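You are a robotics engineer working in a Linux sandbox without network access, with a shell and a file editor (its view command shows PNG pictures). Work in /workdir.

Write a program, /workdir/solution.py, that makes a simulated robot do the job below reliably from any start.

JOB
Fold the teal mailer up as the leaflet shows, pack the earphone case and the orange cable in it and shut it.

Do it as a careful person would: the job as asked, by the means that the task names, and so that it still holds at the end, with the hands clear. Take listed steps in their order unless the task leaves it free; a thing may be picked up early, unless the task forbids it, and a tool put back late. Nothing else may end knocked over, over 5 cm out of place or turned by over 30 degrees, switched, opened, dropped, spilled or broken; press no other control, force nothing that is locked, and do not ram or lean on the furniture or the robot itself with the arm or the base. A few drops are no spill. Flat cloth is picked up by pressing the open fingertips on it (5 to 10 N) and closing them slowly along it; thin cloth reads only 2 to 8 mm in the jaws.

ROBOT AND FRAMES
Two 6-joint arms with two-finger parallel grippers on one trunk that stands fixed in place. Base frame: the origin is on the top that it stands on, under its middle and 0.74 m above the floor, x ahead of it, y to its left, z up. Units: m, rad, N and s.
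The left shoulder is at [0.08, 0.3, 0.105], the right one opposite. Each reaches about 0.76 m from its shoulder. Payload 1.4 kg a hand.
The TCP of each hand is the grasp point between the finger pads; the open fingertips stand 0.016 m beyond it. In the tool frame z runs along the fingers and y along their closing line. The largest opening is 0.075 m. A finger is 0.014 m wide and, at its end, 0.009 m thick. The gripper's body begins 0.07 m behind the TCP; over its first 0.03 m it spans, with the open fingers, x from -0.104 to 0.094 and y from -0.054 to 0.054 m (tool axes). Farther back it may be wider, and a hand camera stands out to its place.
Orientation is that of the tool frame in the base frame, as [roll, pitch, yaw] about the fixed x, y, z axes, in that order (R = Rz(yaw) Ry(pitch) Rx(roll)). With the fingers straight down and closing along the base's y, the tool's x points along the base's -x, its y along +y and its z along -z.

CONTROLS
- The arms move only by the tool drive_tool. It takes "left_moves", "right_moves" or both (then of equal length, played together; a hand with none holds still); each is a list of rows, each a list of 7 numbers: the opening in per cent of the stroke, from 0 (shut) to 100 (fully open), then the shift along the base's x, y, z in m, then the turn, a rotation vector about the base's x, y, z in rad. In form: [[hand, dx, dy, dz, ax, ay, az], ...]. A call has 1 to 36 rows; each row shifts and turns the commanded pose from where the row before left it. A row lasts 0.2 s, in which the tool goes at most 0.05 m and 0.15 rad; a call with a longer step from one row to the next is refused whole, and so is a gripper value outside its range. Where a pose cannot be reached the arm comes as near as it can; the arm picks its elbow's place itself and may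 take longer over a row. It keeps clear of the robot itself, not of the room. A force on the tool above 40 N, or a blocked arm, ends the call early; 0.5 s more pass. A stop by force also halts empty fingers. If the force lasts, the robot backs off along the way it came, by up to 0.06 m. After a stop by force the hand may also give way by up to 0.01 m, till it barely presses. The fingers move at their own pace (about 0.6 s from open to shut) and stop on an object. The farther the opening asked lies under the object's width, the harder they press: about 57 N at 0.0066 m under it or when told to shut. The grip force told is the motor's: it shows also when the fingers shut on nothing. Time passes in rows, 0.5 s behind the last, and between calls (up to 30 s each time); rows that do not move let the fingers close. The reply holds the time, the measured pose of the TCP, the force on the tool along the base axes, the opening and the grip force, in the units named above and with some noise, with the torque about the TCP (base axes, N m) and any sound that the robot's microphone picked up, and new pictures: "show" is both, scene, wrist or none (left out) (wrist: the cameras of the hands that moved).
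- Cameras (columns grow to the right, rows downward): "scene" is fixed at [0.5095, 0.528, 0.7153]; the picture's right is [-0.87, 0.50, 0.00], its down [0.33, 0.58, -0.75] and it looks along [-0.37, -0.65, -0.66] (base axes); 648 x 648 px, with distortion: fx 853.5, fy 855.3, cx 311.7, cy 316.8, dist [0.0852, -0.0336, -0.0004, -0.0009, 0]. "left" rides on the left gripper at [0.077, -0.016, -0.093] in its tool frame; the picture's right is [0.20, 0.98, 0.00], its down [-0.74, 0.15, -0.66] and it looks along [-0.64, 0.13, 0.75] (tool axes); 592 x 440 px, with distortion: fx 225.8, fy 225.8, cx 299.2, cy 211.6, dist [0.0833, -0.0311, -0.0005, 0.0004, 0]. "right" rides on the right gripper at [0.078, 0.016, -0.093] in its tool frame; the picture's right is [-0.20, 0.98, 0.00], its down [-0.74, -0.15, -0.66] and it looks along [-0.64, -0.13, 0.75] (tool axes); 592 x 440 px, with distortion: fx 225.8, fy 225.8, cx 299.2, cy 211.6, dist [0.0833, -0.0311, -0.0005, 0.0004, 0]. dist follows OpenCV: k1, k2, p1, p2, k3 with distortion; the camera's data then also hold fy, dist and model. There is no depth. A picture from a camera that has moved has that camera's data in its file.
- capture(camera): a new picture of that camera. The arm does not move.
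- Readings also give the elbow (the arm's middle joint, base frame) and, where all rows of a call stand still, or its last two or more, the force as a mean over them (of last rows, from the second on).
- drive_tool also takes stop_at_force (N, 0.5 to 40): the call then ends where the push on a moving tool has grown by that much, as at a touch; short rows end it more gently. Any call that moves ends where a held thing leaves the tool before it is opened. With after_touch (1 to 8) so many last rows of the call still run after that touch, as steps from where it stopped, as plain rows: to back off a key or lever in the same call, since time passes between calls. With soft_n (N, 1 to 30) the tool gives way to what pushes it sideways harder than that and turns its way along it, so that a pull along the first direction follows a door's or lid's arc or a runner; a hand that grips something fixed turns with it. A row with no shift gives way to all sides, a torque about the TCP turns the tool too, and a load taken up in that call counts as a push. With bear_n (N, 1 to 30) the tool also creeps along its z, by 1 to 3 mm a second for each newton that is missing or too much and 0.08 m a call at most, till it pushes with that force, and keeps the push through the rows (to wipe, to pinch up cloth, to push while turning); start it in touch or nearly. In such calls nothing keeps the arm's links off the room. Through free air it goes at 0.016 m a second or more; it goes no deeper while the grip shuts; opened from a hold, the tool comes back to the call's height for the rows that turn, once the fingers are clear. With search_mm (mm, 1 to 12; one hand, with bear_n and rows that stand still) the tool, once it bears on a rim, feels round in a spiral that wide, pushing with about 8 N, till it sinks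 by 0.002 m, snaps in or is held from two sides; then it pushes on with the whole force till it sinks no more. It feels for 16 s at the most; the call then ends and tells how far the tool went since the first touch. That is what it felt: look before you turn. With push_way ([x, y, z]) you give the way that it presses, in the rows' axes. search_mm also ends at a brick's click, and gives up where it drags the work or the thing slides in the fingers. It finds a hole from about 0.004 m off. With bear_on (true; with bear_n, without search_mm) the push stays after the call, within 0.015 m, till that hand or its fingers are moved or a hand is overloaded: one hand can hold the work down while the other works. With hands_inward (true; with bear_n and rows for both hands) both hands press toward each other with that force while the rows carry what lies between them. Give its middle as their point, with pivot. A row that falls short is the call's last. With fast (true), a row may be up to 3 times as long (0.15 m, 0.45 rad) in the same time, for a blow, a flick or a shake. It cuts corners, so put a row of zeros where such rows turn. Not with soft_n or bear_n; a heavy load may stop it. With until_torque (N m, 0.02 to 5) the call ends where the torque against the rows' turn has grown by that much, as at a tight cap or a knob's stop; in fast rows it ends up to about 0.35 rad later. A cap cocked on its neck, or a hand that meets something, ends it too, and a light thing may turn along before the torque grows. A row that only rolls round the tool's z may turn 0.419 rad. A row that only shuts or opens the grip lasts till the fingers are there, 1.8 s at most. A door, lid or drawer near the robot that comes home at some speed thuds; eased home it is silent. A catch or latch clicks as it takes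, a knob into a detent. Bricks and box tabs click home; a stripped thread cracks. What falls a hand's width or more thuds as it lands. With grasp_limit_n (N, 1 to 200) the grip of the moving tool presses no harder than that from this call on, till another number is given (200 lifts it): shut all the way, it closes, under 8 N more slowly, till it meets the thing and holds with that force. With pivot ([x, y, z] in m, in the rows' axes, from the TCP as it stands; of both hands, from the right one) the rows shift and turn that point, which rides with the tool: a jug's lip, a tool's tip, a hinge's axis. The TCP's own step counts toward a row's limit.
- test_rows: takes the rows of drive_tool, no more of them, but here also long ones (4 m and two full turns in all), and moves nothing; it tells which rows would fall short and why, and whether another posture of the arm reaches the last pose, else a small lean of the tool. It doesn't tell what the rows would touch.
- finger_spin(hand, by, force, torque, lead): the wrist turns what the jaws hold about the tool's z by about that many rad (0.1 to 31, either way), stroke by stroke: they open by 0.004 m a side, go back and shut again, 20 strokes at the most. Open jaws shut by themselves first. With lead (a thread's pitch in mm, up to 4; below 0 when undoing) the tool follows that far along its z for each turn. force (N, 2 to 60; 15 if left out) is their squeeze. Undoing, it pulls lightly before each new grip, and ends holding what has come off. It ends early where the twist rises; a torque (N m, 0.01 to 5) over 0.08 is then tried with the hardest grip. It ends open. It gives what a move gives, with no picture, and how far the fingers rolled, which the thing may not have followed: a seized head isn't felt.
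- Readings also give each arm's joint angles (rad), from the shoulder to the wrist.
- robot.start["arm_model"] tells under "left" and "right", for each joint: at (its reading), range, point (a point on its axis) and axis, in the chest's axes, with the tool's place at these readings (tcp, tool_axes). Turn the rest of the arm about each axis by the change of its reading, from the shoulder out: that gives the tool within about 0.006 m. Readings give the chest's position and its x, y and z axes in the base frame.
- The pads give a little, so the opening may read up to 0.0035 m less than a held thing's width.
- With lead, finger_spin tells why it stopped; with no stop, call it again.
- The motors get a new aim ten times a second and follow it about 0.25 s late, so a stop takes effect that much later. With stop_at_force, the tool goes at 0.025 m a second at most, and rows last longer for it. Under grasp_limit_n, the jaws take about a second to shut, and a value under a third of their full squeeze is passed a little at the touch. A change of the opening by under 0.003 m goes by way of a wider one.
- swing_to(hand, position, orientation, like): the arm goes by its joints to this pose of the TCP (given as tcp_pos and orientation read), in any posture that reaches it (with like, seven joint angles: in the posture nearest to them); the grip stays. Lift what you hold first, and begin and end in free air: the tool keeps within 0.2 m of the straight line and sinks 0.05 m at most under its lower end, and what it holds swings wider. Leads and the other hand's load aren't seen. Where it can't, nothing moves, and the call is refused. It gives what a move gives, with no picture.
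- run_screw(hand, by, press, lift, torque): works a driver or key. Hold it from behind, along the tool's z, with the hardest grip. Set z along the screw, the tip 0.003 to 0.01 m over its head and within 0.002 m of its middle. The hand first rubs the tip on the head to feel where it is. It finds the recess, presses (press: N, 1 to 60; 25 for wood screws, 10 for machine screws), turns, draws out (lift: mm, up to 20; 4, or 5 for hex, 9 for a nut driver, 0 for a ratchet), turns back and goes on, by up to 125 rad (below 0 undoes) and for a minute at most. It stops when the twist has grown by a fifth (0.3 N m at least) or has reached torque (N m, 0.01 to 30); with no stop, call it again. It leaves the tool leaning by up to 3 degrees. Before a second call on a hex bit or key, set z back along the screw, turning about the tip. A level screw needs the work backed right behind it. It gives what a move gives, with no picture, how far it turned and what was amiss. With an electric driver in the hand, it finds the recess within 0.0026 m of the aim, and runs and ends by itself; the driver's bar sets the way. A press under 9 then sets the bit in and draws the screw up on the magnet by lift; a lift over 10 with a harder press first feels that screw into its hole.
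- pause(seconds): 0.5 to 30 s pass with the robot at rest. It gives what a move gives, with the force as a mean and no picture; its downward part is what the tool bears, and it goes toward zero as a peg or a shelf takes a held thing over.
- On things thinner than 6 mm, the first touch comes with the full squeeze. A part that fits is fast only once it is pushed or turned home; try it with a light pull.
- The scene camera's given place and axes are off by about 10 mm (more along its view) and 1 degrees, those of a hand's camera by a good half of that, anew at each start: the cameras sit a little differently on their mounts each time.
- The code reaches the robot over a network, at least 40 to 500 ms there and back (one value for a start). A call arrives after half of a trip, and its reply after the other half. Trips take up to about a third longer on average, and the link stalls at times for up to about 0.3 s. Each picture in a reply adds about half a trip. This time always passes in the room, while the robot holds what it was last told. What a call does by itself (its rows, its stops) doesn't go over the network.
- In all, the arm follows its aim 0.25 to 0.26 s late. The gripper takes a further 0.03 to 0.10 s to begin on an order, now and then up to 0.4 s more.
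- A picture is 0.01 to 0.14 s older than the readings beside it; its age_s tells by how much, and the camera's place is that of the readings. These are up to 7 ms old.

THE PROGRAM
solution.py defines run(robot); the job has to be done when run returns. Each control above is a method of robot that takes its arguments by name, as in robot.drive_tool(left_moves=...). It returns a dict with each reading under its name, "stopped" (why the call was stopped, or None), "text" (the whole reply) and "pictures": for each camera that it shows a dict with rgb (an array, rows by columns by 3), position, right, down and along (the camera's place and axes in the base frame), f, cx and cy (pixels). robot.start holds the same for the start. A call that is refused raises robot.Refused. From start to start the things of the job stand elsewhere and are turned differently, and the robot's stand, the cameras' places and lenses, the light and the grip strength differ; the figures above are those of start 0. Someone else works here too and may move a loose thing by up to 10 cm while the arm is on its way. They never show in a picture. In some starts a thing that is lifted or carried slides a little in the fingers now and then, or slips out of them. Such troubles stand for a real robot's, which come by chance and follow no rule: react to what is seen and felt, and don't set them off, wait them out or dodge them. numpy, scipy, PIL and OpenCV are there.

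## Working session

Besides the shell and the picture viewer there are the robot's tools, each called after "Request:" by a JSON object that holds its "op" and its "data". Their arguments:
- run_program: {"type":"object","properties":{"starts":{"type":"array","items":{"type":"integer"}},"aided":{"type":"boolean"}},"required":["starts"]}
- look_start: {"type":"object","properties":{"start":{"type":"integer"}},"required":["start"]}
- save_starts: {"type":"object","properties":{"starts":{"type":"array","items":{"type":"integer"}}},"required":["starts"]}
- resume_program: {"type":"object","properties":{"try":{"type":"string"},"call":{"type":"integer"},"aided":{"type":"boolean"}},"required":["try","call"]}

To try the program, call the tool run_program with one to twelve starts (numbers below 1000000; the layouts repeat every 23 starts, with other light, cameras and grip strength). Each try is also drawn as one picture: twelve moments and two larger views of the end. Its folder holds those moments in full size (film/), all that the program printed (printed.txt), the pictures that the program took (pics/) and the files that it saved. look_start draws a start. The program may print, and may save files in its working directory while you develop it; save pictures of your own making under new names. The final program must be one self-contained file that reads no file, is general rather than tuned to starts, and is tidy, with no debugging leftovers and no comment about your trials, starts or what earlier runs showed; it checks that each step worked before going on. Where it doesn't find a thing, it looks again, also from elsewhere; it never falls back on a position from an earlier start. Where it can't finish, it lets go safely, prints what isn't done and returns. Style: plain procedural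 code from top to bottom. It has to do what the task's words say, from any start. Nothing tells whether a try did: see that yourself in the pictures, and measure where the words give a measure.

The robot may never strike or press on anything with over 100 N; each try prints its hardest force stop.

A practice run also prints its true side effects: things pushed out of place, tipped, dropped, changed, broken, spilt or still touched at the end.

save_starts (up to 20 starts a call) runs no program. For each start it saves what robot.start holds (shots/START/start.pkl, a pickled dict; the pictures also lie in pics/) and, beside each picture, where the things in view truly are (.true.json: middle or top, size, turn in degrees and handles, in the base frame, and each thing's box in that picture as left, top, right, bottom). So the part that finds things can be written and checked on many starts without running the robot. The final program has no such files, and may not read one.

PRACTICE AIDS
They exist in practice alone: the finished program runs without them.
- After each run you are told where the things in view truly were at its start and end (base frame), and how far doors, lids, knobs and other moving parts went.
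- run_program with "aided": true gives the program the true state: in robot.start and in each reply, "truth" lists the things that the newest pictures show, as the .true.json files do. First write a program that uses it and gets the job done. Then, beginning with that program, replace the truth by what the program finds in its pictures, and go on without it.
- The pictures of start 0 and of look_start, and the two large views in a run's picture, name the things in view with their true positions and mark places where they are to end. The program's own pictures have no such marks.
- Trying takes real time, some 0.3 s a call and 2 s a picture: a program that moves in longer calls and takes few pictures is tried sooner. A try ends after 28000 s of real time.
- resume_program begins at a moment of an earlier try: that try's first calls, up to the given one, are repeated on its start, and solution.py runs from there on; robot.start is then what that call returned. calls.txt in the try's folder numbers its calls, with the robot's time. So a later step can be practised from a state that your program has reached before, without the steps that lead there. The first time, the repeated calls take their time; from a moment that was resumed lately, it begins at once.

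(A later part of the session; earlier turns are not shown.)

```bash
cd /workdir; ls; ls dev; cat dev/lib.py
```

```text
__pycache__
dev
pics
runs
shots
solution.py
start0
col.pkl
col2.pkl
crop.py
dry.py
e1.py
e2.py
e3.py
e4.py
e5.py
e6.py
e7.py
e8.py
e9.py
fitcol.py
fitcol2.py
fitcol3.py
geo.py
geo0.py
lib.py
m.py
mk.sh
p1.py
p2.py
p3.py
p4.py
p5.py
p6.py
pr.sh
rect.py
sheet.py
spheres.pkl
top.py
import numpy as np, cv2, pickle
from scipy.spatial.transform import Rotation as Rot
np.set_printoptions(precision=4, suppress=True, linewidth=170)
HANDS = ('left', 'right')
DOWN = np.diag([-1.0, 1.0, -1.0])
S = {}
LOG = []
SNAPS = {}

def rot(axis, deg):
    a = np.array({'x': [1, 0, 0], 'y': [0, 1, 0], 'z': [0, 0, 1]}[axis] if isinstance(axis, str) else axis, float)
    return Rot.from_rotvec(a / np.linalg.norm(a) * np.radians(deg)).as_matrix()

def pose(h, r=None):
    r = r or S['last']
    return np.array(r[h + '_tcp_pos']), Rot.from_euler('xyz', r[h + '_orientation']).as_matrix()

def begin(robot):
    S.update(robot=robot, last=robot.start, cmd={h: pose(h, robot.start) for h in HANDS},
             grip={h: min(100, robot.start[h + '_gripper_width'] / 0.075 * 100) for h in HANDS}, truth={}, n=0)
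    for h in HANDS:
        if S['grip'][h] < 8: S['grip'][h] = 0
    note(robot.start)
    load_arms(robot.start) if 'arm_model' in robot.start else load_arms(ARMS0)
    if 'RESUME' in globals():
        import base64
        S.update(pickle.loads(base64.b64decode(RESUME)))

def snap():
    import copy
    SNAPS[S['n']] = copy.deepcopy({k: v for k, v in S.items() if k not in ('robot', 'last')})

def wait(t):
    S['n'] += 1
    r = note(S['robot'].pause(seconds=t)); snap()
    return r

def note(r):
    if 'left_tcp_pos' in r: S['last'] = r
    t = r.get('truth')
    if t:
        for x in (t['things'] if isinstance(t, dict) else t):
            S['truth'][x['name'].replace('teal mailer ', '')] = dict(x, n=S['n'])
    LOG.append(r)
    return r

def rows_for(start, way, step, turn):
    """way: list of dict hand -> (p, R, grip[, rows])"""
    out = {h: [] for h in start}
    cur = dict(start)
    for w in way:
        n = w.get('n', 1)
        for h in start:
            if h in w:
                p, R = w[h][0], w[h][1]
                n = max(n, int(np.ceil(np.linalg.norm(p - cur[h][0]) / w.get('step', step) - 1e-6)), int(np.ceil(Rot.from_matrix(R @ cur[h][1].T).magnitude() / turn - 1e-6)))
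        for h in start:
            p, R, g = w.get(h, cur[h])
            if g is None: g = cur[h][2]
            d = (np.array(p) - cur[h][0]) / n
            a = Rot.from_matrix(R @ cur[h][1].T).as_rotvec() / n
            out[h] += [[float(g)] + [float(x) for x in d] + [float(x) for x in a]] * n
            cur[h] = (np.array(p, float), R, g)
    return out, cur

def drive(way, step=0.04, turn=0.14, show=None, **kw):
    hs = [h for h in HANDS if any(h in w for w in way)]
    rows, cur = rows_for({h: (*S['cmd'][h], S['grip'][h]) for h in hs}, way, step, turn)
    n = len(rows[hs[0]])
    for i in range(0, n, 36):
        a = {h + '_moves': rows[h][i:i + 36] for h in hs}
        if show and i + 36 >= n: a['show'] = show
        S['n'] += 1
        r = note(S['robot'].drive_tool(**a, **kw))
        if 'out of reach' in r['text']: print('REACH', [l for l in r['text'].split('\n') if 'out of reach' in l])
        if r['stopped'] or 'out of reach' in r['text']:
            print('STOPPED', r['stopped'])
            for h in hs:
                S['cmd'][h] = pose(h); S['grip'][h] = rows[h][i][0]
            snap()
            return r
    for h in hs:
        S['cmd'][h] = cur[h][:2]; S['grip'][h] = cur[h][2]
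    snap()
    return r

def go(h, p, R=None, g=None, **kw):
    return drive([{h: (np.array(p, float), S['cmd'][h][1] if R is None else R, g)}], **kw)

def rep(tag, hs=HANDS):
    r = S['last']
    for h in hs:
        p, R = pose(h)
        print(f"[{S['n']}] {tag} t={r['t']:.1f} {h[0]} p={p*1000} err={np.round((p-S['cmd'][h][0])*1000,1)} rerr={np.round(np.degrees(Rot.from_matrix(R@S['cmd'][h][1].T).as_rotvec()),1)} F={r[h+'_wrist_force']} w={r[h+'_gripper_width']} q={np.round(r[h+'_joint angles'],2)}")

def angles(tag=''):
    T = S['truth']
    m = T.get('teal mailer', {})
    sh = lambda n: ''.join(w[0] for w in n.split())
    print('   ', tag, m.get('centre'), m.get('yaw'), m.get('tilt'), ' '.join(f"{sh(n)}={x['now']:.0f}" for n, x in sorted(T.items()) if 'now' in x and x['n'] == S['n'] and abs(x['now']) >= 0.5))

def cap(c):
    S['n'] += 1
    r = note(S['robot'].capture(camera=c)); snap()
    return r

def save():
    pickle.dump(LOG, open('log.pkl', 'wb')); pickle.dump(SNAPS, open('snaps.pkl', 'wb'))

JOINTS = (0, 1, 3, 4, 5, 6)

def axis_turn(a, t):
    K = np.array([[0, -a[2], a[1]], [a[2], 0, -a[0]], [-a[1], a[0], 0]])
    return np.eye(3) + np.sin(t) * K + (1 - np.cos(t)) * K @ K

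def load_arms(start):
    S['arm'] = {}
    for h in HANDS:
        m = start['arm_model'][h]
        o = np.array(start['chest position'])
        ax = np.array(m['axis'])[list(JOINTS)]
        S['arm'][h] = dict(at=np.array(m['at'])[list(JOINTS)], lim=np.array(m['range'])[list(JOINTS)], pt=np.array(m['point'])[list(JOINTS)] + o,
                           ax=ax / np.linalg.norm(ax, axis=1)[:, None], tcp=np.array(m['tcp']) + o, R=Rot.from_matrix(np.array(m['tool_axes']).T).as_matrix())

def fk(h, q):
    A = S['arm'][h]
    R, t = np.eye(3), np.zeros(3)
    pts, axs = [], []
    for i in range(6):
        pts.append(R @ A['pt'][i] + t); axs.append(R @ A['ax'][i])
        Ri = axis_turn(A['ax'][i], q[i] - A['at'][i])
        t = t + R @ (A['pt'][i] - Ri @ A['pt'][i]); R = R @ Ri
    return R @ A['tcp'] + t, R @ A['R'], np.array(pts), np.array(axs)

def joints(h, r=None):
    return np.array((r or S['last'])[h + '_joint angles'])[list(JOINTS)]

def ik(h, p, R, q=None):
    A = S['arm'][h]
    if q is None:
        d = np.array(p)[:2] - A['pt'][0, :2] - 0.044 * R[:2, 0] - 0.17 * R[:2, 2]
        az = np.arctan2(d[1], d[0]); s = A['ax'][0, 2]
        q = np.array([az * s, 0.3, 1.5, 1.0, 1.57, 0.0])
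    q = np.array(q, float)
    for _ in range(60):
        pp, RR, pts, axs = fk(h, q)
        e = np.r_[p - pp, 0.2 * Rot.from_matrix(R @ RR.T).as_rotvec()]
        if np.linalg.norm(e) < 1e-4: break
        J = np.vstack([np.cross(axs, pp - pts).T, 0.2 * axs.T])
        dq = np.linalg.solve(J.T @ J + 1e-5 * np.eye(6), J.T @ e)
        q += dq * min(1, 0.4 / np.abs(dq).max())
    margin = np.minimum(q - A['lim'][:, 0], A['lim'][:, 1] - q).min()
    return q, (margin if np.linalg.norm(e) < 1e-3 else -9)

def project(cam, P):
    d = np.asarray(P) - cam['position']
    z = d @ cam['along']
    x, y = d @ cam['right'] / z, d @ cam['down'] / z
    k1, k2, p1, p2, k3 = cam['dist']
    r = x * x + y * y
    g = 1 + k1 * r + k2 * r * r + k3 * r ** 3
    return np.stack([cam['f'] * (x * g + 2 * p1 * x * y + p2 * (r + 2 * x * x)) + cam['cx'], cam['fy'] * (y * g + p1 * (r + 2 * y * y) + 2 * p2 * x * y) + cam['cy']], -1)

ARMS0 = {'arm_model': {'left': {'at': [0.00698, 0.44541, 0.0, 1.33186, 1.37881, 1.56155, 0.00628], 'range': [[-2.58309, 3.01942], [-1.53589, 2.05949], [0.0, 0.0], [0.03491, 3.05433], [-1.53589, 1.53589], [0.03491, 3.10669], [-2.05949, 2.05949]], 'point': [[0.06, 0.3, -0.0409], [0.08, 0.2998, 0.0], [0.08, 0.2998, 0.0], [0.1937, 0.2991, 0.2383], [0.4458, 0.2973, 0.2468], [0.4842, 0.2971, 0.1722], [0.4442, 0.297, 0.1375]], 'axis': [[0.0, 0.0, -1.0], [0.0069, 1.0, 0.0], [0.0, 0.0, 0.0], [0.0069, 1.0, 0.0], [0.0069, 1.0, 0.0], [0.9999, -0.0069, -0.0145], [0.0145, 0.0091, 0.9999]], 'slides': [False, False, False, False, False, False, False], 'tcp': [0.3983, 0.2959, 0.0072], 'tool_axes': [[-0.9999, 0.0007, 0.0145], [0.0005, 1.0, -0.0091], [-0.0145, -0.0091, -0.9999]]}, 'right': {'at': [0.00611, 0.46251, 0.0, 1.28282, 1.42262, 1.56608, 0.00803], 'range': [[-2.58309, 3.01942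], [-1.53589, 2.05949], [0.0, 0.0], [0.03491, 3.05433], [-1.53589, 1.53589], [0.03491, 3.10669], [-2.05949, 2.05949]], 'point': [[0.06, -0.3, -0.0409], [0.08, -0.2999, 0.0], [0.08, -0.2999, 0.0], [0.1978, -0.2991, 0.2363], [0.4495, -0.2976, 0.2529], [0.487, -0.2974, 0.1779], [0.4466, -0.2975, 0.1436]], 'axis': [[0.0, 0.0, 1.0], [-0.0062, 1.0, 0.0], [0.0, 0.0, 0.0], [-0.0062, 1.0, 0.0], [-0.0062, 1.0, 0.0], [-0.9996, -0.0062, 0.0262], [-0.0263, 0.0045, -0.9996]], 'slides': [False, False, False, False, False, False, False], 'tcp': [0.3992, -0.2968, 0.0138], 'tool_axes': [[-0.9997, 0.0018, 0.0263], [0.0019, 1.0, 0.0045], [-0.0263, 0.0045, -0.9996]]}}, 'chest position': [-0.0, 0.0002, 0.1051]}

def ori(yaw=0, out=0, side=0):
    """fingers down, turned by yaw; out leans the tips away from the camera side, side leans them to the left"""
    return rot('z', yaw) @ rot('y', -out) @ rot('x', side) @ DOWN

def quiet():
    import sys
    sys.stdout.flush()
    print(' ' * 3000)

def frame():
    m = S['truth']['teal mailer']
    S['c'] = np.array(m['centre'][:2] + [0.0]); S['a'] = m['yaw'] - 90

def W(u, v, z):
    return S['c'] + rot('z', S['a']) @ np.array([u, v, z]) / 1000

def T(u, v, z, yaw, out=0, side=0, g=0, y=0):
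    """fingertip at (u, v, z) mm in the mailer's frame"""
    R = ori(yaw + S['a'], out, side)
    return (W(u, v, z) - R @ np.array([0, y / 1000, 0.018]), R, g)

def tip(h):
    p, R = pose(h)
    return rot('z', -S['a']) @ (p + R[:, 2] * 0.018 - S['c']) * 1000

def rp(tag, hs=HANDS):
    r = S['last']
    print(f"[{S['n']}] {tag}", *[f"{h[0]} tip={np.round(tip(h))} e={np.round(rot('z',-S['a'])@(pose(h)[0]-S['cmd'][h][0])*1000)} w={r[h+'_gripper_width']*1000:.1f}" for h in hs], end='')
    angles()
    for l in r['text'].split('\n'):
        if not l.startswith(('left', 'right', 'chest', 't:', 'pictures', 'truth', 'stops so')): print('      >', l[:150])

def rays(cam, uv):
    K = np.array([[cam['f'], 0, cam['cx']], [0, cam['fy'], cam['cy']], [0, 0, 1]])
    n = cv2.undistortPoints(np.array(uv, float).reshape(-1, 1, 2), K, np.array(cam['dist'], float)).reshape(-1, 2)
    return n[:, :1] * cam['right'] + n[:, 1:] * cam['down'] + cam['along']

KP = np.array([80.0, 80.0, 80.0, 10.0, 10.0, 10.0])

def loaded(h, pose_, F):
    """the command under which the tool stands at pose_ and pushes with F (mailer frame) at its tip"""
    p, R, g = pose_
    q, m = ik(h, p, R)
    _, _, pts, axs = fk(h, q)
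    tau = np.cross(axs, p + 0.018 * R[:, 2] - pts) @ (rot('z', S['a']) @ np.array(F, float))
    p2, R2, _, _ = fk(h, q + tau / KP)
    return p2, R2, g

def aim(zdir, xhint):
    """tool axes from the fingers' direction and a hint for the camera side, both in the mailer's frame"""
    z = np.array(zdir, float); z /= np.linalg.norm(z)
    x = np.array(xhint, float); x -= z * (x @ z); x /= np.linalg.norm(x)
    return rot('z', S['a']) @ np.c_[x, np.cross(z, x), z]

def A(u, v, z, R, g=0, y=0):
    return (W(u, v, z) - R @ np.array([0, y / 1000, 0.018]), R, g)

def qerr(h):
    q = joints(h); qc, _ = ik(h, *S['cmd'][h], q)
    p, R, pts, axs = fk(h, q)
    Jv = np.cross(axs, p + 0.018 * R[:, 2] - pts)
    w = np.array([.3, .3, .3, 1, 3, 3])
    F = np.linalg.lstsq(Jv * w[:, None], KP * (qc - q) * w, rcond=None)[0]
    return np.round(KP * (qc - q), 2), np.round(rot('z', -S['a']) @ F, 1)

SPH = np.array([[1.0, -0.047, -0.041, 0.075, 0.04], [1.0, -0.012, 0.003, 0.165, 0.035], [1.0, -0.001, 0.002, 0.211, 0.038], [1.0, -0.003, -0.006, 0.252, 0.044], [2.0, -0.016, -0.031, -0.002, 0.033], [2.0, -0.054, 0.001, -0.063, 0.039], [2.0, -0.081, 0.003, -0.065, 0.04], [2.0, -0.069, -0.0, 0.001, 0.037], [3.0, -0.046, -0.003, -0.142, 0.028], [3.0, -0.019, 0.017, -0.099, 0.017], [3.0, -0.04, -0.055, -0.095, 0.008], [3.0, -0.098, -0.029, -0.087, 0.012], [3.0, 0.007, 0.04, -0.1, 0.014], [3.0, -0.076, 0.006, -0.026, 0.011], [3.0, -0.038, 0.012, -0.008, 0.008], [3.0, 0.028, -0.01, -0.121, 0.008], [3.0, 0.091, -0.029, -0.109, 0.008]])

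def link_frames(h, q):
    p, R, pts, axs = fk(h, q); s = 1 if h == 'left' else -1
    def F(o, z, y):
        z = z / np.linalg.norm(z); y = y - z * (y @ z); y /= np.linalg.norm(y); return np.c_[np.cross(y, z), y * s, z, o]
    return np.array([F(pts[1], pts[2] - pts[1], axs[1]), F(pts[2], pts[3] - pts[2], axs[1]), F(pts[3], axs[4] * np.sign(axs[4] @ np.cross(axs[1], pts[4] - pts[3])), axs[1]), np.c_[R[:, 0], R[:, 1] * s, R[:, 2], p]])

def spheres(h, q):
    F = link_frames(h, q)[SPH[:, 0].astype(int)]
    return np.einsum('kij,kj->ki', F[..., :3], SPH[:, 1:4]) + F[..., 3]

def self_gap(q, g=None):
    a, b = spheres('left', q['left']), spheres('right', q['right'])
    d = np.linalg.norm(a[:, None] - b, axis=-1) - SPH[:, 4][:, None] - SPH[:, 4]
    i = np.unravel_index(d.argmin(), d.shape)
    return d.min() - 0.004, 'L%d-R%d' % i

def gap(l, r):
    (ql, ml), (qr, mr) = ik('left', *l[:2]), ik('right', *r[:2])
    g = self_gap({'left': ql, 'right': qr})
    return round(g[0] * 1000), g[1], round(ml, 2), round(mr, 2)

def blank_panels():
    """name -> (parent, hinge point, hinge axis, outline), flat, in mm; l is the +v side"""
    box = lambda u0, u1, v0, v1: [(u0, v0), (u1, v0), (u1, v1), (u0, v1)]
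    P = {'base': (None, (0, 0), (0, 1), box(-56.5, 56.5, -93.3, 93.3)),
         'F': ('base', (56.5, 0), (0, -1), [(56.5, -90), (118.7, -90), (118.7, -11), (111, -8), (108, 0), (111, 8), (118.7, 11), (118.7, 90), (56.5, 90)]),
         'B': ('base', (-56.5, 0), (0, 1), box(-119.2, -56.5, -90, 90)),
         'L': ('B', (-119.2, 0), (0, 1), box(-229.1, -119.2, -82, 82)),
         'T': ('L', (-229.1, 0), (0, 1), [(-229.1, -77), (-229.1, 77), (-268, 76), (-280, 71), (-285, 58), (-285, -58), (-280, -71), (-268, -76)])}
    for n, s in (('l', 1), ('r', -1)):
        m = lambda pts, k=1: [(k * u, s * v) for u, v in pts]
        ear = [(58.5, 90), (116, 90), (114.5, 118), (101, 142), (62.5, 142), (58.5, 138)]
        P['EF' + n] = ('F', (0, s * 90), (s, 0), m(ear))
        P['EB' + n] = ('B', (0, s * 90), (s, 0), m(ear, -1))
        P['O' + n] = ('base', (0, s * 93.3), (s, 0), m(box(-57, 57, 93.3, 156.3)))
        P['C' + n] = ('O' + n, (0, s * 156.3), (s, 0), m(box(-53.5, 53.5, 156.3, 163.2)))
        P['I' + n] = ('C' + n, (0, s * 163.2), (s, 0), m([(-53, 163.2), (53, 163.2), (50, 224), (-50, 224)]))
        P['W' + n] = ('L', (0, s * 82), (s, 0), m([(-121, 82), (-124, 95), (-131, 108), (-146, 123), (-168, 135), (-203, 135), (-222, 82)]))
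    return P

PANELS = blank_panels()

def fold(ang):
    """name -> (R, t) that carry flat points (mm) to their folded place"""
    out = {}
    for n, (par, o, ax, _) in PANELS.items():
        R0, t0 = out[par] if par else (np.eye(3), np.zeros(3))
        o = np.array([*o, 1.5]); R = axis_turn(np.array([*ax, 0.0]), np.radians(ang.get(n, 0)))
        out[n] = (R0 @ R, t0 + R0 @ (o - R @ o))
    return out

NAMES = {'front wall': 'F', 'back wall': 'B', 'lid': 'L', 'tuck flap': 'T'}
for _a, _n in (('right', 'l'), ('left', 'r')):
    NAMES.update({f'{_a} front ear': 'EF' + _n, f'{_a} back ear': 'EB' + _n, f'{_a} outer wall': 'O' + _n, f'{_a} wall top': 'C' + _n, f'{_a} inner wall': 'I' + _n, f'{_a} lid wing': 'W' + _n})

def angles(tag=''):
    T = S['truth']
    m = T.get('teal mailer', {})
    print('  ', np.round(np.array(m.get('centre')) * 1000).astype(int).tolist(), m.get('yaw'), m.get('tilt'), ' '.join(f"{NAMES.get(n, n)}={x['now']:.0f}" for n, x in sorted(T.items(), key=lambda k: NAMES.get(k[0], k[0])) if 'now' in x and x['n'] == S['n'] and abs(x['now']) >= 1.5))

def frame():
    if 'DRY' in globals() and S['n']: return
    m = S['truth']['teal mailer']
    S['c'] = np.array(m['centre'][:2] + [0.0]); S['a'] = m['yaw'] - 90

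def rp(tag, hs=HANDS):
    r = S['last']
    I = lambda x: ','.join(str(int(round(k))) for k in x)
    print(f"[{S['n']}] {tag}", *[f"{h[0]}({I(tip(h))}) e({I(rot('z',-S['a'])@(pose(h)[0]-S['cmd'][h][0])*1000)}) w{r[h+'_gripper_width']*1000:.0f}" for h in hs], end='')
    angles()
    for l in r['text'].split('\n'):
        if l and not l.startswith(('left', 'right', 'chest', 't:', 'pictures', 'truth', 'stops so')): print('      >', l[:150])

def hold(h, P, force=18, up=25):
    """P(z) is the pose with the fingertips at height z"""
    drive([{h: P(up)}, {h: P(2), 'step': 0.008}, {h: loaded(h, P(2), [0, 0, -force]), 'step': 0.008}])

def unhold(h, P, up=40):
    drive([{h: P(4), 'step': 0.015}, {h: P(up)}])

def arc(hinge, sign, r, deg, off=0):
    """a point r along a panel that stands at deg, off behind its outer face; sign is the way it lies when flat"""
    c, s = np.cos(np.radians(deg)), np.sin(np.radians(deg))
    return hinge + sign * (r * c + off * s), 1.5 + r * s - off * c

def lean(az, tilt, yaw):
    """hand at yaw, then leaned by tilt so that its back goes toward azimuth az (mailer frame)"""
    return rot('z', S['a']) @ rot([-np.sin(np.radians(az)), np.cos(np.radians(az)), 0], tilt) @ rot('z', yaw) @ DOWN

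def push_arc(hinge, sign, v, r, deg, off, R, k=0.55, g=0, y=0, fmax=None):
    """the command that holds a wall at deg with the fingertip"""
    u, z = arc(hinge, sign, r, deg, off)
    f = k * np.radians(0.46 * deg + 5) / (r / 1000) * min(1, deg / 20)
    if fmax is not None: f = fmax
    c, s = np.cos(np.radians(deg)), np.sin(np.radians(deg))
    return A(u, v, z, R, g, y), [-sign * s * f, 0, c * f]

def M(s, u, v, z, az, tilt, yaw, g=0, y=0):
    """a pose given for the left side, mirrored where s is -1"""
    return A(u, s * v, z, lean(s * az, tilt, s * yaw), g, s * y)

def wall_force(sign, deg, r, k=0.5, bias=0.0):
    f = k * np.radians(0.46 * deg + 5) / (r / 1000) * min(1, deg / 20)
    c, s = np.cos(np.radians(deg)), np.sin(np.radians(deg))
    return f * (np.array([-sign * s, 0, c]) - bias * np.array([sign * c, 0, s]))

def on(panel, ang, u, v, off=0):
    """the place (mailer frame, mm) of a flat point, off under the panel's outer face, and the panel's inner normal"""
    R, t = fold(ang)[panel]
    return R @ np.array([u, v, -off]) + t, R[:, 2]

def spring(k, deg, r):
    return k * np.radians(0.46 * deg + 5) / (r / 1000) * min(1, max(deg, 0) / 20)

def hand(s):
    return 'left' if s > 0 else 'right'

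def push(s, P, F):
    return {hand(s): loaded(hand(s), P, np.array(F) * [1, s, 1])}

def D(s, p, zdir, xhint, g=0, y=0):
    m = np.array([1, s, 1])
    return A(*(np.array(p) * m), aim(np.array(zdir) * m, np.array(xhint) * m), g, s * y)

def rolled(s, P, deg):
    """the pose P after the box has been tipped about the base's edge on side s, the other side going up"""
    o = W(0, s * 94.5, 0); R = rot(rot('z', S['a'])[:, 0], -s * deg)
    return o + R @ (P[0] - o), R @ P[1], P[2]

def drive(way, step=0.04, turn=0.14, show=None, **kw):
    want = {h: (*S['cmd'][h], S['grip'][h]) for h in HANDS}
    plan = []
    for w in way:
        hs = [h for h in HANDS if h in w]
        rows, cur = rows_for({h: want[h] for h in HANDS}, [w], step, turn)
        for i in range(len(rows['left'])):
            for h in hs:
                r = rows[h][i]; want[h] = (want[h][0] + r[1:4], Rot.from_rotvec(r[4:]).as_matrix() @ want[h][1], r[0])
            plan.append(dict(want))
    moved = [h for h in HANDS if any(h in w for w in way)]
    S['heard'] = ''; tries = 0
    while plan:
        rows = {h: [] for h in moved}; cur = {h: (*S['cmd'][h], S['grip'][h]) for h in moved}; ends = []
        for w in plan:
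            more, new = rows_for(cur, [w], 0.045 if ends else 0.015, 0.145)
            if len(rows[moved[0]]) + len(more[moved[0]]) > 36: break
            for h in moved: rows[h] += more[h]
            cur = new; ends.append(len(rows[moved[0]]))
        a = {h + '_moves': rows[h] for h in moved}
        if show and len(ends) == len(plan): a['show'] = show
        S['n'] += 1
        r = note(S['robot'].drive_tool(**a, **kw))
        S['heard'] += r.get('heard') or ''
        if 'out of reach' in r['text']: print('REACH', [l for l in r['text'].split('\n') if 'out of reach' in l])
        if r['stopped'] or 'out of reach' in r['text']:
            print('STOPPED', r['stopped'])
            for h in (HANDS if r['stopped'] else moved): S['cmd'][h] = pose(h)
            tries += 1
            if r['stopped'] and 'held thing' in r['stopped'] and tries < 5:
                row = int(r['stopped'].split('row ')[1].split()[0])
                plan = plan[min(np.searchsorted(ends, row), len(plan) - 1):]; moved = list(HANDS)
                snap(); continue
            for h in moved: S['grip'][h] = rows[h][0][0]
            snap()
            return r
        for h in moved:
            S['cmd'][h] = cur[h][:2]; S['grip'][h] = cur[h][2]
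        plan = plan[len(ends):]
        snap()
    return r
```

```bash
cd /workdir; cat dev/p6.py; echo ------; cat dev/m.py; cat dev/mk.sh; cat dev/pr.sh; cat dev/sheet.py
```

```text
def place():
    drive([{'right':(np.array([0.35,-0.35,0.12]),ori(-10),0),'left':(np.array([0.35,0.3,0.12]),ori(0),0)}])
    both=lambda u,v,z:{'left':T(u,v,z,0),'right':T(u,-v,z,0)}
    way=[both(82,168,25),dict(both(82,168,-3),step=0.008),dict(both(82,132,-3),step=0.01)]
    drive(way); rp('squeeze')
    c0,a0=S['c'],S['a']; way=[]
    for f in (.33,.66,1):
        S['c']=c0+(np.array([0.343,0.032,0])-c0)*f; S['a']=a0*(1-f)
        way.append(both(82,132,-3))
    drive(way,step=0.01); rp('pull')
    drive([both(82,170,-3),both(82,170,40)],step=0.02); rp('off'); frame()

def U(u,v,z,az,tilt,roll):
    return M(-1,u,v,z,az,tilt,az-90+roll,100,37)

def back_wall():
    P=lambda z:T(104,60,z,-30,15)
    drive([{'left':P(25),'right':U(-90,165,70,90,30,0)},{'right':U(-160,155,35,90,62,10)},{'right':U(-168,155,12,90,66,10)}]); rp('ready')
    drive([{'left':P(-19)}],step=0.006); rp('press',['left'])
    drive([{'right':U(-170,105,12,90,66,10)}],step=0.015); rp('under',['right'])
    H=lambda z:M(1,8,60,z,88,54,0)
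    drive([{'left':P(25),'step':0.008},{'left':H(45)}]); rp('release'); hold('left',H,25); rp('hold')

def Q(b,r,v,az,tilt,roll,off,k=0.5,bias=0):
    u,z=arc(-56.5,-1,r,b,off); return {'right':loaded('right',U(u,v,z,az,tilt,roll),wall_force(-1,b,r,k,bias))}

def back_wall2():
    H1=lambda z:M(1,8,60,z,88,54,0); H2=lambda z:M(1,14,112,z,88,54,0)
    drive([Q(20,112,98,90,66,20,6),Q(40,110,95,90,66,38,3),Q(62,108,92,90,66,55,0),Q(85,105,90,90,66,68,-3),Q(105,102,88,90,66,75,-6)],step=0.015); rp('wing')
    drive([Q(85,105,90,90,66,68,-3,0.3),Q(62,108,90,90,66,55,0,0),Q(50,108,88,90,66,48,4,0)],step=0.015); rp('back')
    drive([{'left':H1(4),'step':0.015},{'left':H1(16)},{'left':H2(16)}]); hold('left',H2,25,16); rp('hold')
    drive([Q(62,108,88,90,66,55,0,0.2),Q(85,105,88,90,66,68,-3),Q(105,102,86,90,66,75,-6)],step=0.015); rp('wing')
    drive([Q(122,100,85,90,64,78,-7)],step=0.015); rp('wing')
    drive([Q(138,98,84,90,60,80,-8)],step=0.015); rp('wing')
    drive([Q(152,98,84,90,56,80,-8)],step=0.015); rp('wing')
    drive([Q(122,100,86,90,64,78,-3,0.2),Q(100,102,88,90,66,75,0,0),Q(85,105,90,90,66,68,5,0),Q(76,108,95,92,66,65,12,0),Q(76,108,170,95,66,65,12,0)],step=0.012); rp('out')
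    drive([{'right':U(-20,210,100,92,40,30)},{'left':H2(4),'step':0.015},{'left':H2(25)}]); rp('off')

def front_wall():
    frame(); S['ang']=dict(B=70)
    H=lambda z:M(1,-14,-15,z,100,30,-85)
    def P(f,az,tilt,r,off,k=0.45):
        u,z=arc(56.5,1,r,f,off); return loaded('right',M(-1,u,35,z,az,tilt,0),wall_force(1,f,r,k))
    drive([{'right':M(-1,100,150,70,100,35,0),'left':M(1,30,100,40,92,42,-45)},{'left':M(1,10,40,30,96,33,-80)},{'right':M(-1,138,50,20,88,62,0),'left':H(25)}]); hold('left',H,22); rp('hold'); S['ang']=None
    drive([{'right':M(-1,136,35,-28,88,62,0)},{'right':M(-1,110,35,-28,74,64,0)}],step=0.02); rp('under',['right'])
    drive([{'right':P(*a)} for a in ((0,74,64,54,22),(30,75,64,52,13),(60,75,62,50,9),(90,72,58,50,9))],step=0.012); rp('fold 90')
    drive([{'right':P(*a)} for a in ((115,72,54,48,9),(135,75,50,48,8),(155,77,48,48,7))],step=0.012); rp('fold',['right'])
    drive([{'right':P(f,80,47,r,off,0)} for f,r,off in ((135,48,10),(110,48,12),(80,48,14),(72,90,14))],step=0.015); rp('back')



def G(s,z=22,g=0,u=57.5,v=45,tilt=37):
    return M(s,u,v,z,82,tilt,-90,g)

def pinch_front(s):
    h=hand(s)
    drive([{h:G(s,85,100,64)},{h:G(s,22,100,61),'step':0.02},{h:G(s,22,45,60),'n':2}]+[{h:G(s,22,g)} for g in (36,28,21,15,10,5,0,0)]); rp('pinch',[h])

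def unpinch(s):
    h=hand(s)
    drive([{h:G(s,22,g,58)} for g in (10,20,30,40)]+[{h:G(s,90,40,66)}])

def front_ear(s):
    h=hand(s)
    V=lambda u,v,z:M(s,u,v,z,90,39,-90)
    def P(f,rho=40,r=22,off=9,k=0.16):
        p,n=on('EFl',dict(F=86,EFl=f),56.5+r,90+rho,off)
        return push(s,V(*p),n*spring(k,f,rho))
    drive([{h:V(50,140,85)},{h:V(88,132,80)},{h:V(88,130,22)}]); rp('ready',[h])
    drive([P(0,off=12),P(30),P(60),P(90)],step=0.012); rp('ear',[h])
    drive([P(115),P(140)],step=0.012); rp('ear',[h])
    drive([P(165)],step=0.012); rp('ear',[h])
    drive([P(140,k=0),P(110,k=0),P(80,k=0,off=14),{h:V(20,130,85)}],step=0.02); rp('out',[h])


def Lg(s,B,L,g=0,v=70,r=102,off=0):
    p,n=on('L',dict(B=B,L=L),-56.5-r,v,off); up=np.cross(n,[0,1,0])*1.0
    up*=np.sign(up[2]); t=np.radians(58)
    return D(s,p,-(np.sin(t)*np.array([0,1,0])+np.cos(t)*up),-up,g)

def grip_lid(s,B,L=0):
    h=hand(s)
    drive([{h:Lg(s,B,L,100,150,135,-4)},{h:Lg(s,B,L,100,off=-4),'step':0.02},{h:Lg(s,B,L,45,off=-4),'n':2}]+[{h:Lg(s,B,L,g,off=-4)} for g in (36,28,21,15,10,5,0,0)]); rp('grip',[h])

def ungrip_lid(s,B,L=0):
    h=hand(s)
    drive([{h:Lg(s,B,L),'step':0.012}]+[{h:Lg(s,B,L,g)} for g in (15,30,60)]+[{h:Lg(s,B,L,60,150,135)}]); rp('ungrip',[h])

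def back_ear(s,B=88):
    h=hand(s)
    def P(f,r=24,rho=36,off=8,k=0.12):
        p,n=on('EBl',dict(B=B,EBl=f),-56.5-r,90+rho,off)
        return push(s,M(s,*p,90,55,-10),n*spring(k,f,rho))
    drive([{h:M(s,-40,195,70,90,50,-35)},{h:M(s,-88,175,28,90,55,-10)},{h:M(s,-88,132,24,90,55,-10)}]); rp('ready',[h])
    drive([P(0,off=18),P(30,off=12),P(60),P(90),P(115),P(140),P(152)],step=0.012); rp('ear')
    drive([P(140,k=0),{h:M(s,-24,78,78,90,55,-10)},{h:M(s,-10,150,90,90,52,-10)}],step=0.02); rp('out')

def under_chain(s,P,F):
    h,k=hand(s),hand(-s)
    U=lambda v,z:M(s,12,v,z,90,58,0)
    drive([{h:U(245,50)},{h:U(245,15),k:rolled(-s,P,10),'step':0.012,'n':8}]); rp('rolled')
    drive([{h:U(200,15)}],step=0.012); rp('under')
    drive([{k:P,'n':5},push(-s,P,F)],step=0.008); rp('down')

def one_finger(s,o,b,tilt,rho=42,off=8,F=0,g=0):
    p,n=on('Il',dict(Ol=o,Cl=b*.6,Il=b*.4),12,163.2+rho,off)
    return push(s,M(s,*p,90,tilt,0,g,-g*0.375),n*F)

def two_fingers(s,c,i,F,r=26,rho=42):
    a=dict(Ol=90,Cl=c,Il=i)
    p,n=on('Il',a,12,163.2+rho,4.5); q,m=on('Ol',a,12,93.3+r,4.5)
    d=q-p; tilt=np.degrees(np.arctan2(-d[2],d[1])); w=np.linalg.norm(d)-9
    return push(s,M(s,*(p+q)/2,90,tilt,0,np.clip(w/0.75,0,100)),F)

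def side_wall(s):
    h=hand(s)
    drive([one_finger(s,25,6,58,off=16),one_finger(s,45,8,58,off=10,F=1),one_finger(s,70,10,60,F=1.5)],step=0.012); rp('raise')
    drive([dict(one_finger(s,75,10,60,F=1.5,g=100),n=4),one_finger(s,90,14,60,F=2,g=100)],step=0.012); rp('open')
    drive([dict(two_fingers(s,40,15,(0,-4,-2)),n=4)],step=0.012); rp('curl')
    drive([dict(two_fingers(s,70,20,(0,-4,-4)),n=4)],step=0.012); rp('roll')
    drive([dict(two_fingers(s,90,40,(0,-4,-5)),n=4)],step=0.012); rp('roll')
    drive([dict(two_fingers(s,92,68,(0,-4,-4)),n=4)],step=0.012); rp('roll')
    drive([dict(two_fingers(s,90,90,(0,-3,-3)),n=4)],step=0.012); rp('roll')
    drive([dict(push(s,M(s,12,90,24,90,0,0,0),(0,-2,-3)),n=4)],step=0.012); rp('shut')

def E(s,z,w,u=0,v=76,tilt=56):
    return M(s,u,v,z,86,tilt,-90,w/0.75)

def press_ears(s,D=14):
    h=hand(s)
    drive([{h:E(s,95,58,-4)},{h:E(s,66,58,-4),'step':0.012}]); rp('over',[h])
    drive([dict(push(s,E(s,61,58,-4),(0,0,-5)),n=2)]+[dict(push(s,E(s,z,w,u),(0,0,-f)),n=2) for z,w,u,f in ((58,46,-3,7),(55,34,-2,9),(52,22,-1,11),(49,12,0,D))]); rp('pressed',[h])

def vee(s,b,F,rho=37,r=27,u=10,g=None):
    c=min(.68*b,78); a=dict(Ol=90,Cl=c,Il=b-c)
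    p,n=on('Il',a,u,163.2+rho,4.5); q,m=on('Ol',a,u,93.3+r,4.5)
    d=q-p; tilt=np.degrees(np.arctan2(-d[2],d[1])); w=np.linalg.norm(d)-9
    return push(s,M(s,*(p+q)/2,90,min(tilt,(180-b)*.6),0,np.clip(w/0.75,0,100) if g is None else g),F)

def Rl(s,u,v,z,tilt,pitch,w,g=None):
    """the inner pad's tip at (u, v, z), jaws w apart"""
    R=rot('z',S['a'])@rot('x',-s*tilt)@rot('y',pitch)@DOWN
    return A(u,s*v,z,R,w/0.75 if g is None else g,-s*w/2)

def Rv(s,b,c,tilt,pitch,F,o=90,w=None,u=-4,rho=42,gap=0,g=None):
    p,n=on('Il',dict(Ol=o,Cl=c,Il=b-c),u,163.2+rho,0); t=np.radians(tilt); d=94.8+gap-p[1]
    if w is None: w=d/np.cos(t) if tilt>0 else d*np.cos(t)-(65-p[2])*np.sin(t)
    return push(s,Rl(s,*p,tilt,pitch,min(w,75),g),F)

def raise_side(s):
    h=hand(s)
    def f(o,b,tilt,pitch,off,F,w=0):
        p,n=on('Il',dict(Ol=o,Cl=b*.6,Il=b*.4),0,163.2+42,off)
        return push(s,Rl(s,*p,tilt,pitch,w),n*F)
    drive([f(25,6,58,5,16,0),f(45,8,58,10,10,1),f(70,10,60,18,6,1),dict(f(75,10,60,20,5,1,75),n=4),f(90,14,60,22,3,1.5,75)],step=0.012); rp('raise')
    drive([dict(Rv(s,35,25,56,24,(0,-2,-1),w=72),n=2),dict(Rv(s,55,42,48,25,(0,-2,-2),gap=2),n=2),dict(Rv(s,72,55,40,23,(0,-1,-3)),n=2),dict(Rv(s,87,63,33,20,(0,-1,-4)),n=2)],step=0.012); rp('V')

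def roll_in(s):
    drive([dict(Rv(s,108,88,25,14,(0,-1,-4)),n=2),dict(Rv(s,130,100,14,10,(0,-1,-4)),n=2)]); rp('roll')

def latch(s):
    h=hand(s)
    drive([dict(Rv(s,148,100,0,10,(0,0,-4)),n=2),dict(Rv(s,158,100,-13,10,(0,0,-4)),n=3)]); rp('deep',[h])
    P=lambda t,D:push(s,Rl(s,-4,84,24,t,10,18,0),(0,0,-D))
    drive([dict(P(-13,8),n=6)]); rp('shut',[h])
    drive([dict(P(-10,8),n=4)],grasp_limit_n=11); rp('light',[h])
    for D in (16,24):
        drive([P(-10,D)],step=0.006); rp('down',[h])
        if 'click' in S['heard']: break
    drive([P(-10,2)],step=0.012)
    p,R=pose(h)
    drive([{h:(p,R,36),'n':3},{h:(p-R[:,2]*0.06,R,36)}],step=0.015,grasp_limit_n=200); rp('out',[h])

def E(s,z,w,u=0,v=76,tilt=56):
    return M(s,u,v,z,80,tilt,-90,w/0.75)

def press_ears(s,D=12):
    h=hand(s)
    drive([{h:E(s,95,66,-4)},{h:E(s,66,66,-4),'step':0.012}]); rp('over',[h])
    drive([dict(push(s,E(s,61,66,-4),(0,0,-5)),n=2)]+[dict(push(s,E(s,z,w,u),(0,0,-f)),n=2) for z,w,u,f in ((58,54,-3,7),(55,42,-2,9),(52,30,-1,11),(49,18,0,D))]); rp('pressed',[h])
------

def run(robot):
    begin(robot); S['ang']=None; s=1; h='left'
    raise_side(s)
    drive([{'right':G(-1)}],step=0.012); unpinch(-1); rp('free'); frame()
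    press_ears(-1)
    roll_in(s); cap('scene')
    drive([{'right':E(-1,52,18),'step':0.015},{'right':E(-1,100,18,10,120)}]); rp('off')
    latch(s)
    cap('scene')
    save(); quiet()
#!/bin/bash
# R=run:call dev/mk.sh files
cd /workdir; cat dev/lib.py "$@" > solution.py
if [ -n "$R" ]; then python3 - "$R" >> solution.py <<'P'
import sys,glob,pickle,base64
r,c=sys.argv[1].split(':')
d=glob.glob(f'/workdir/runs/{r}*')[0]
print('\nRESUME = %r'%base64.b64encode(pickle.dumps(pickle.load(open(d+'/snaps.pkl','rb'))[int(c)])).decode())
P
fi
python3 -m py_compile solution.py
#!/bin/bash
d=$(ls -d /workdir/runs/${1}* | sort -V | tail -1); echo $d; grep -v '^ *$' $d/printed.txt | cut -c1-${W:-220}
#!/usr/bin/env python3
"""sheet.py [run] pattern... -> /tmp/a.png ; env S=scale C=cols CROP=l,t,r,b"""
import sys,glob,os
from PIL import Image,ImageDraw
runs=sorted(glob.glob('/workdir/runs/*'),key=lambda p:int(os.path.basename(p).split('_')[0]))
a=sys.argv[1:]
run=runs[-1]
if a and a[0].startswith('@'): run=[r for r in runs if os.path.basename(r).startswith(a[0][1:])][-1]; a=a[1:]
fs=[]
for p in a: fs+=sorted(glob.glob(f'{run}/pics/{p}.png')) or sorted(glob.glob(f'{run}/{p}.png'))
s=float(os.environ.get('S',1)); c=int(os.environ.get('C',3))
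ims=[Image.open(f).convert('RGB') for f in fs]
if 'CROP' in os.environ: ims=[i.crop(tuple(map(int,os.environ['CROP'].split(',')))) if ('scene' in f or 'film' in f or 'ALL' in os.environ) else i for i,f in zip(ims,fs)]
ims=[i.resize((int(i.width*s),int(i.height*s)),Image.LANCZOS) for i in ims]
if 'FLIP' in os.environ: ims=[i.rotate(180) if ('left' in f or 'right' in f) else i for i,f in zip(ims,fs)]
w=max(i.width for i in ims);h=max(i.height for i in ims); c=min(c,len(ims))
W=Image.new('RGB',(w*c,h*((len(ims)+c-1)//c)))
for k,(i,f) in enumerate(zip(ims,fs)):
    ImageDraw.Draw(i).text((3,3),os.path.basename(f)[:-4],fill=(255,255,0)); W.paste(i,(k%c*w,k//c*h))
W.save('/tmp/a.png'); print(run,len(fs),W.size)
```

```bash
cd /workdir; dev/pr.sh 052; dev/pr.sh 050; ls runs/052*/ runs/052*/pics runs/052*/film; S=1.6 C=2 CROP=60,150,560,600 python3 dev/sheet.py @052 '*_scene'
```

```text
/workdir/runs/052_start16
[61] raise l(2,104,80) e(1,1,-1) w75 r(55,-48,17) e(20,29,39) w2   [311, 17, 2] 95.0 0 B=66 Cl=9 EBl=91 EBr=89 EFl=90 EFr=89 F=88 Il=8 Ol=90
[62] V l(-4,70,53) e(-5,-2,9) w59 r(55,-48,17) e(20,29,39) w2   [311, 17, 2] 95.0 0 B=66 Cl=57 EBl=99 EBr=89 EFl=90 EFr=89 F=88 Il=43 Ol=90
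[64] free l(-4,70,53) e(-5,-2,9) w59 r(63,-44,84) e(-3,1,-6) w30   [311, 17, 2] 95.0 0 B=66 Cl=57 EBl=99 EBr=89 EFl=90 EFr=89 F=88 Il=43 Ol=90
[65] over r(-5,-75,66) e(-1,1,0) w66   [311, 17, 2] 95.0 0 B=66 Cl=57 EBl=99 EBr=89 EFl=90 EFr=89 F=86 Il=43 Ol=90 Wr=8
[66] pressed r(3,-82,42) e(14,19,32) w17   [311, 17, 2] 95.0 0 Cl=57 EBl=90 EBr=84 EFl=91 EFr=73 F=81 Il=43 Ol=90 Wr=8
[67] roll l(-16,75,37) e(-15,1,12) w43 r(3,-82,42) e(14,19,32) w17   [300, 8, 2] 103.0 0 Cl=76 EBl=89 EBr=95 EFl=89 EFr=77 F=82 Il=59 Ol=88 Wr=8
[69] off l(-16,72,37) e(-15,-1,13) w43 r(6,-118,96) e(-4,2,-4) w18   [300, 8, 2] 103.0 0 B=88 Cl=75 EBl=89 EBr=89 EFl=89 EFr=79 F=82 Il=57 Ol=88 Wr=8
[70] deep l(2,79,28) e(0,-3,9) w34   [311, 2, 2] 99.0 0 B=81 Cl=71 EBl=90 EBr=89 EFl=90 EFr=79 F=81 Il=89 Ol=89 Wr=8
[71] shut l(6,64,29) e(-1,-19,22) w9   [313, -17, 2] 95.0 0 B=82 Cl=59 EBl=90 EBr=88 EFl=90 EFr=79 F=81 Il=120 Ol=90 Wr=8
[72] light l(9,65,27) e(2,-21,20) w10   [313, -17, 2] 95.0 0 B=82 Cl=61 EBl=90 EBr=88 EFl=90 EFr=79 F=81 Il=119 Ol=90 Wr=8
[73] down l(10,64,25) e(-8,-18,35) w10   [313, -17, 2] 95.0 0 B=82 Cl=61 EBl=90 EBr=88 EFl=90 EFr=79 F=81 Il=118 Ol=90 Wr=8
[74] down l(9,64,20) e(-18,-14,47) w10   [313, -17, 2] 95.0 0 B=82 Cl=62 EBl=90 EBr=88 EFl=90 EFr=79 F=81 Il=118 Ol=90 Wr=8
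[76] out l(13,61,79) e(-1,-1,-3) w27   [325, -5, 39] 98.0 12 B=80 Cl=56 EBl=89 EBr=88 EFl=89 EFr=79 F=80 Il=101 Ol=89 Or=3 Wr=8
/workdir/runs/050_start16
STOPPED stopped in row 7 (right hand): the held thing left the tool; the commanded pose is now the measured one
[60] free r(0,-87,31) e(-2,-8,10) w21   [324, 28, 2] 88.0 0 B=9 Cr=99 EBl=88 EBr=90 EFl=87 F=89 Ir=60 Or=90 Wr=37
      > stopped in row 7 (right hand): the held thing left the tool; the commanded pose is now the measured one
     4.5 [-0.4, -0.3, -0.6] [-0.07, 0.06, -0.01]
[61] deep r(1,-89,26) e(-1,-6,15) w36   [325, 29, 2] 88.0 0 B=8 Cr=94 EBl=88 EBr=90 EFl=87 F=85 Ir=62 Or=89 Wr=36
     0.4 [-3.7, -3.3, 0.8] [0.13, 0.0, 0.01]
[62] shut r(4,-77,28) e(0,12,29) w8   [326, 47, 4] 90.0 2 B=7 Cr=63 EBl=88 EBr=90 EFl=87 F=85 Ir=117 Ol=2 Or=90 Wr=36
     57.6 [-0.9, -2.0, 8.2] [1.57, -0.2, 0.09]
[63] light r(4,-79,22) e(0,12,22) w10   [325, 47, 2] 89.0 0 B=8 Cr=68 EBl=88 EBr=90 EFl=87 F=85 Ir=112 Or=90 Wr=36
     9.9 [-0.7, 0.4, 3.6] [0.36, 0.01, 0.0]
[64] down16 r(5,-78,19) e(-2,11,36) w9   [325, 47, 2] 89.0 0 B=8 Cr=80 EBl=88 EBr=90 EFl=87 F=85 Ir=100 Or=90 Wr=36
      > heard: click, click
     9.3 [-1.6, -0.7, 11.7] [0.5, -0.04, -0.01]
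[65] down24 r(5,-78,15) e(-4,10,50) w10   [325, 47, 2] 89.0 0 B=8 Cr=80 EBl=88 EBr=90 EFl=87 F=85 Ir=100 Or=90 Wr=36
     11.2 [-2.2, 1.3, 17.3] [0.5, -0.03, 0.0]
[66] down32 r(5,-78,10) e(-5,10,62) w10   [325, 47, 2] 89.0 0 B=8 Cr=80 EBl=88 EBr=90 EFl=87 F=85 Ir=100 Or=90 Wr=36
     11.9 [-4.4, -0.9, 21.4] [0.63, -0.61, 0.14]
[68] open r(-1,-93,25) e(-1,-7,7) w34   [326, 41, 6] 89.0 4 B=8 Cr=80 EBl=88 EBr=90 EFl=87 F=85 Ir=100 Or=90 Wr=36
     0.0 [0.2, 0.2, -0.4] [-0.03, -0.03, -0.04]
runs/052_start16/:
calls.txt
film
film.png
log.pkl
pics
printed.txt
snaps.pkl
solution.py

runs/052_start16/film:
00_153s.png
01_163s.png
02_163s.png
03_173s.png
04_182s.png
05_193s.png
06_193s.png
07_194s.png
08_205s.png
09_207s.png
10_207s.png
11_207s.png

runs/052_start16/pics:
096_scene.json
096_scene.png
106_scene.json
106_scene.png
/workdir/runs/052_start16 2 (1600, 720)
```

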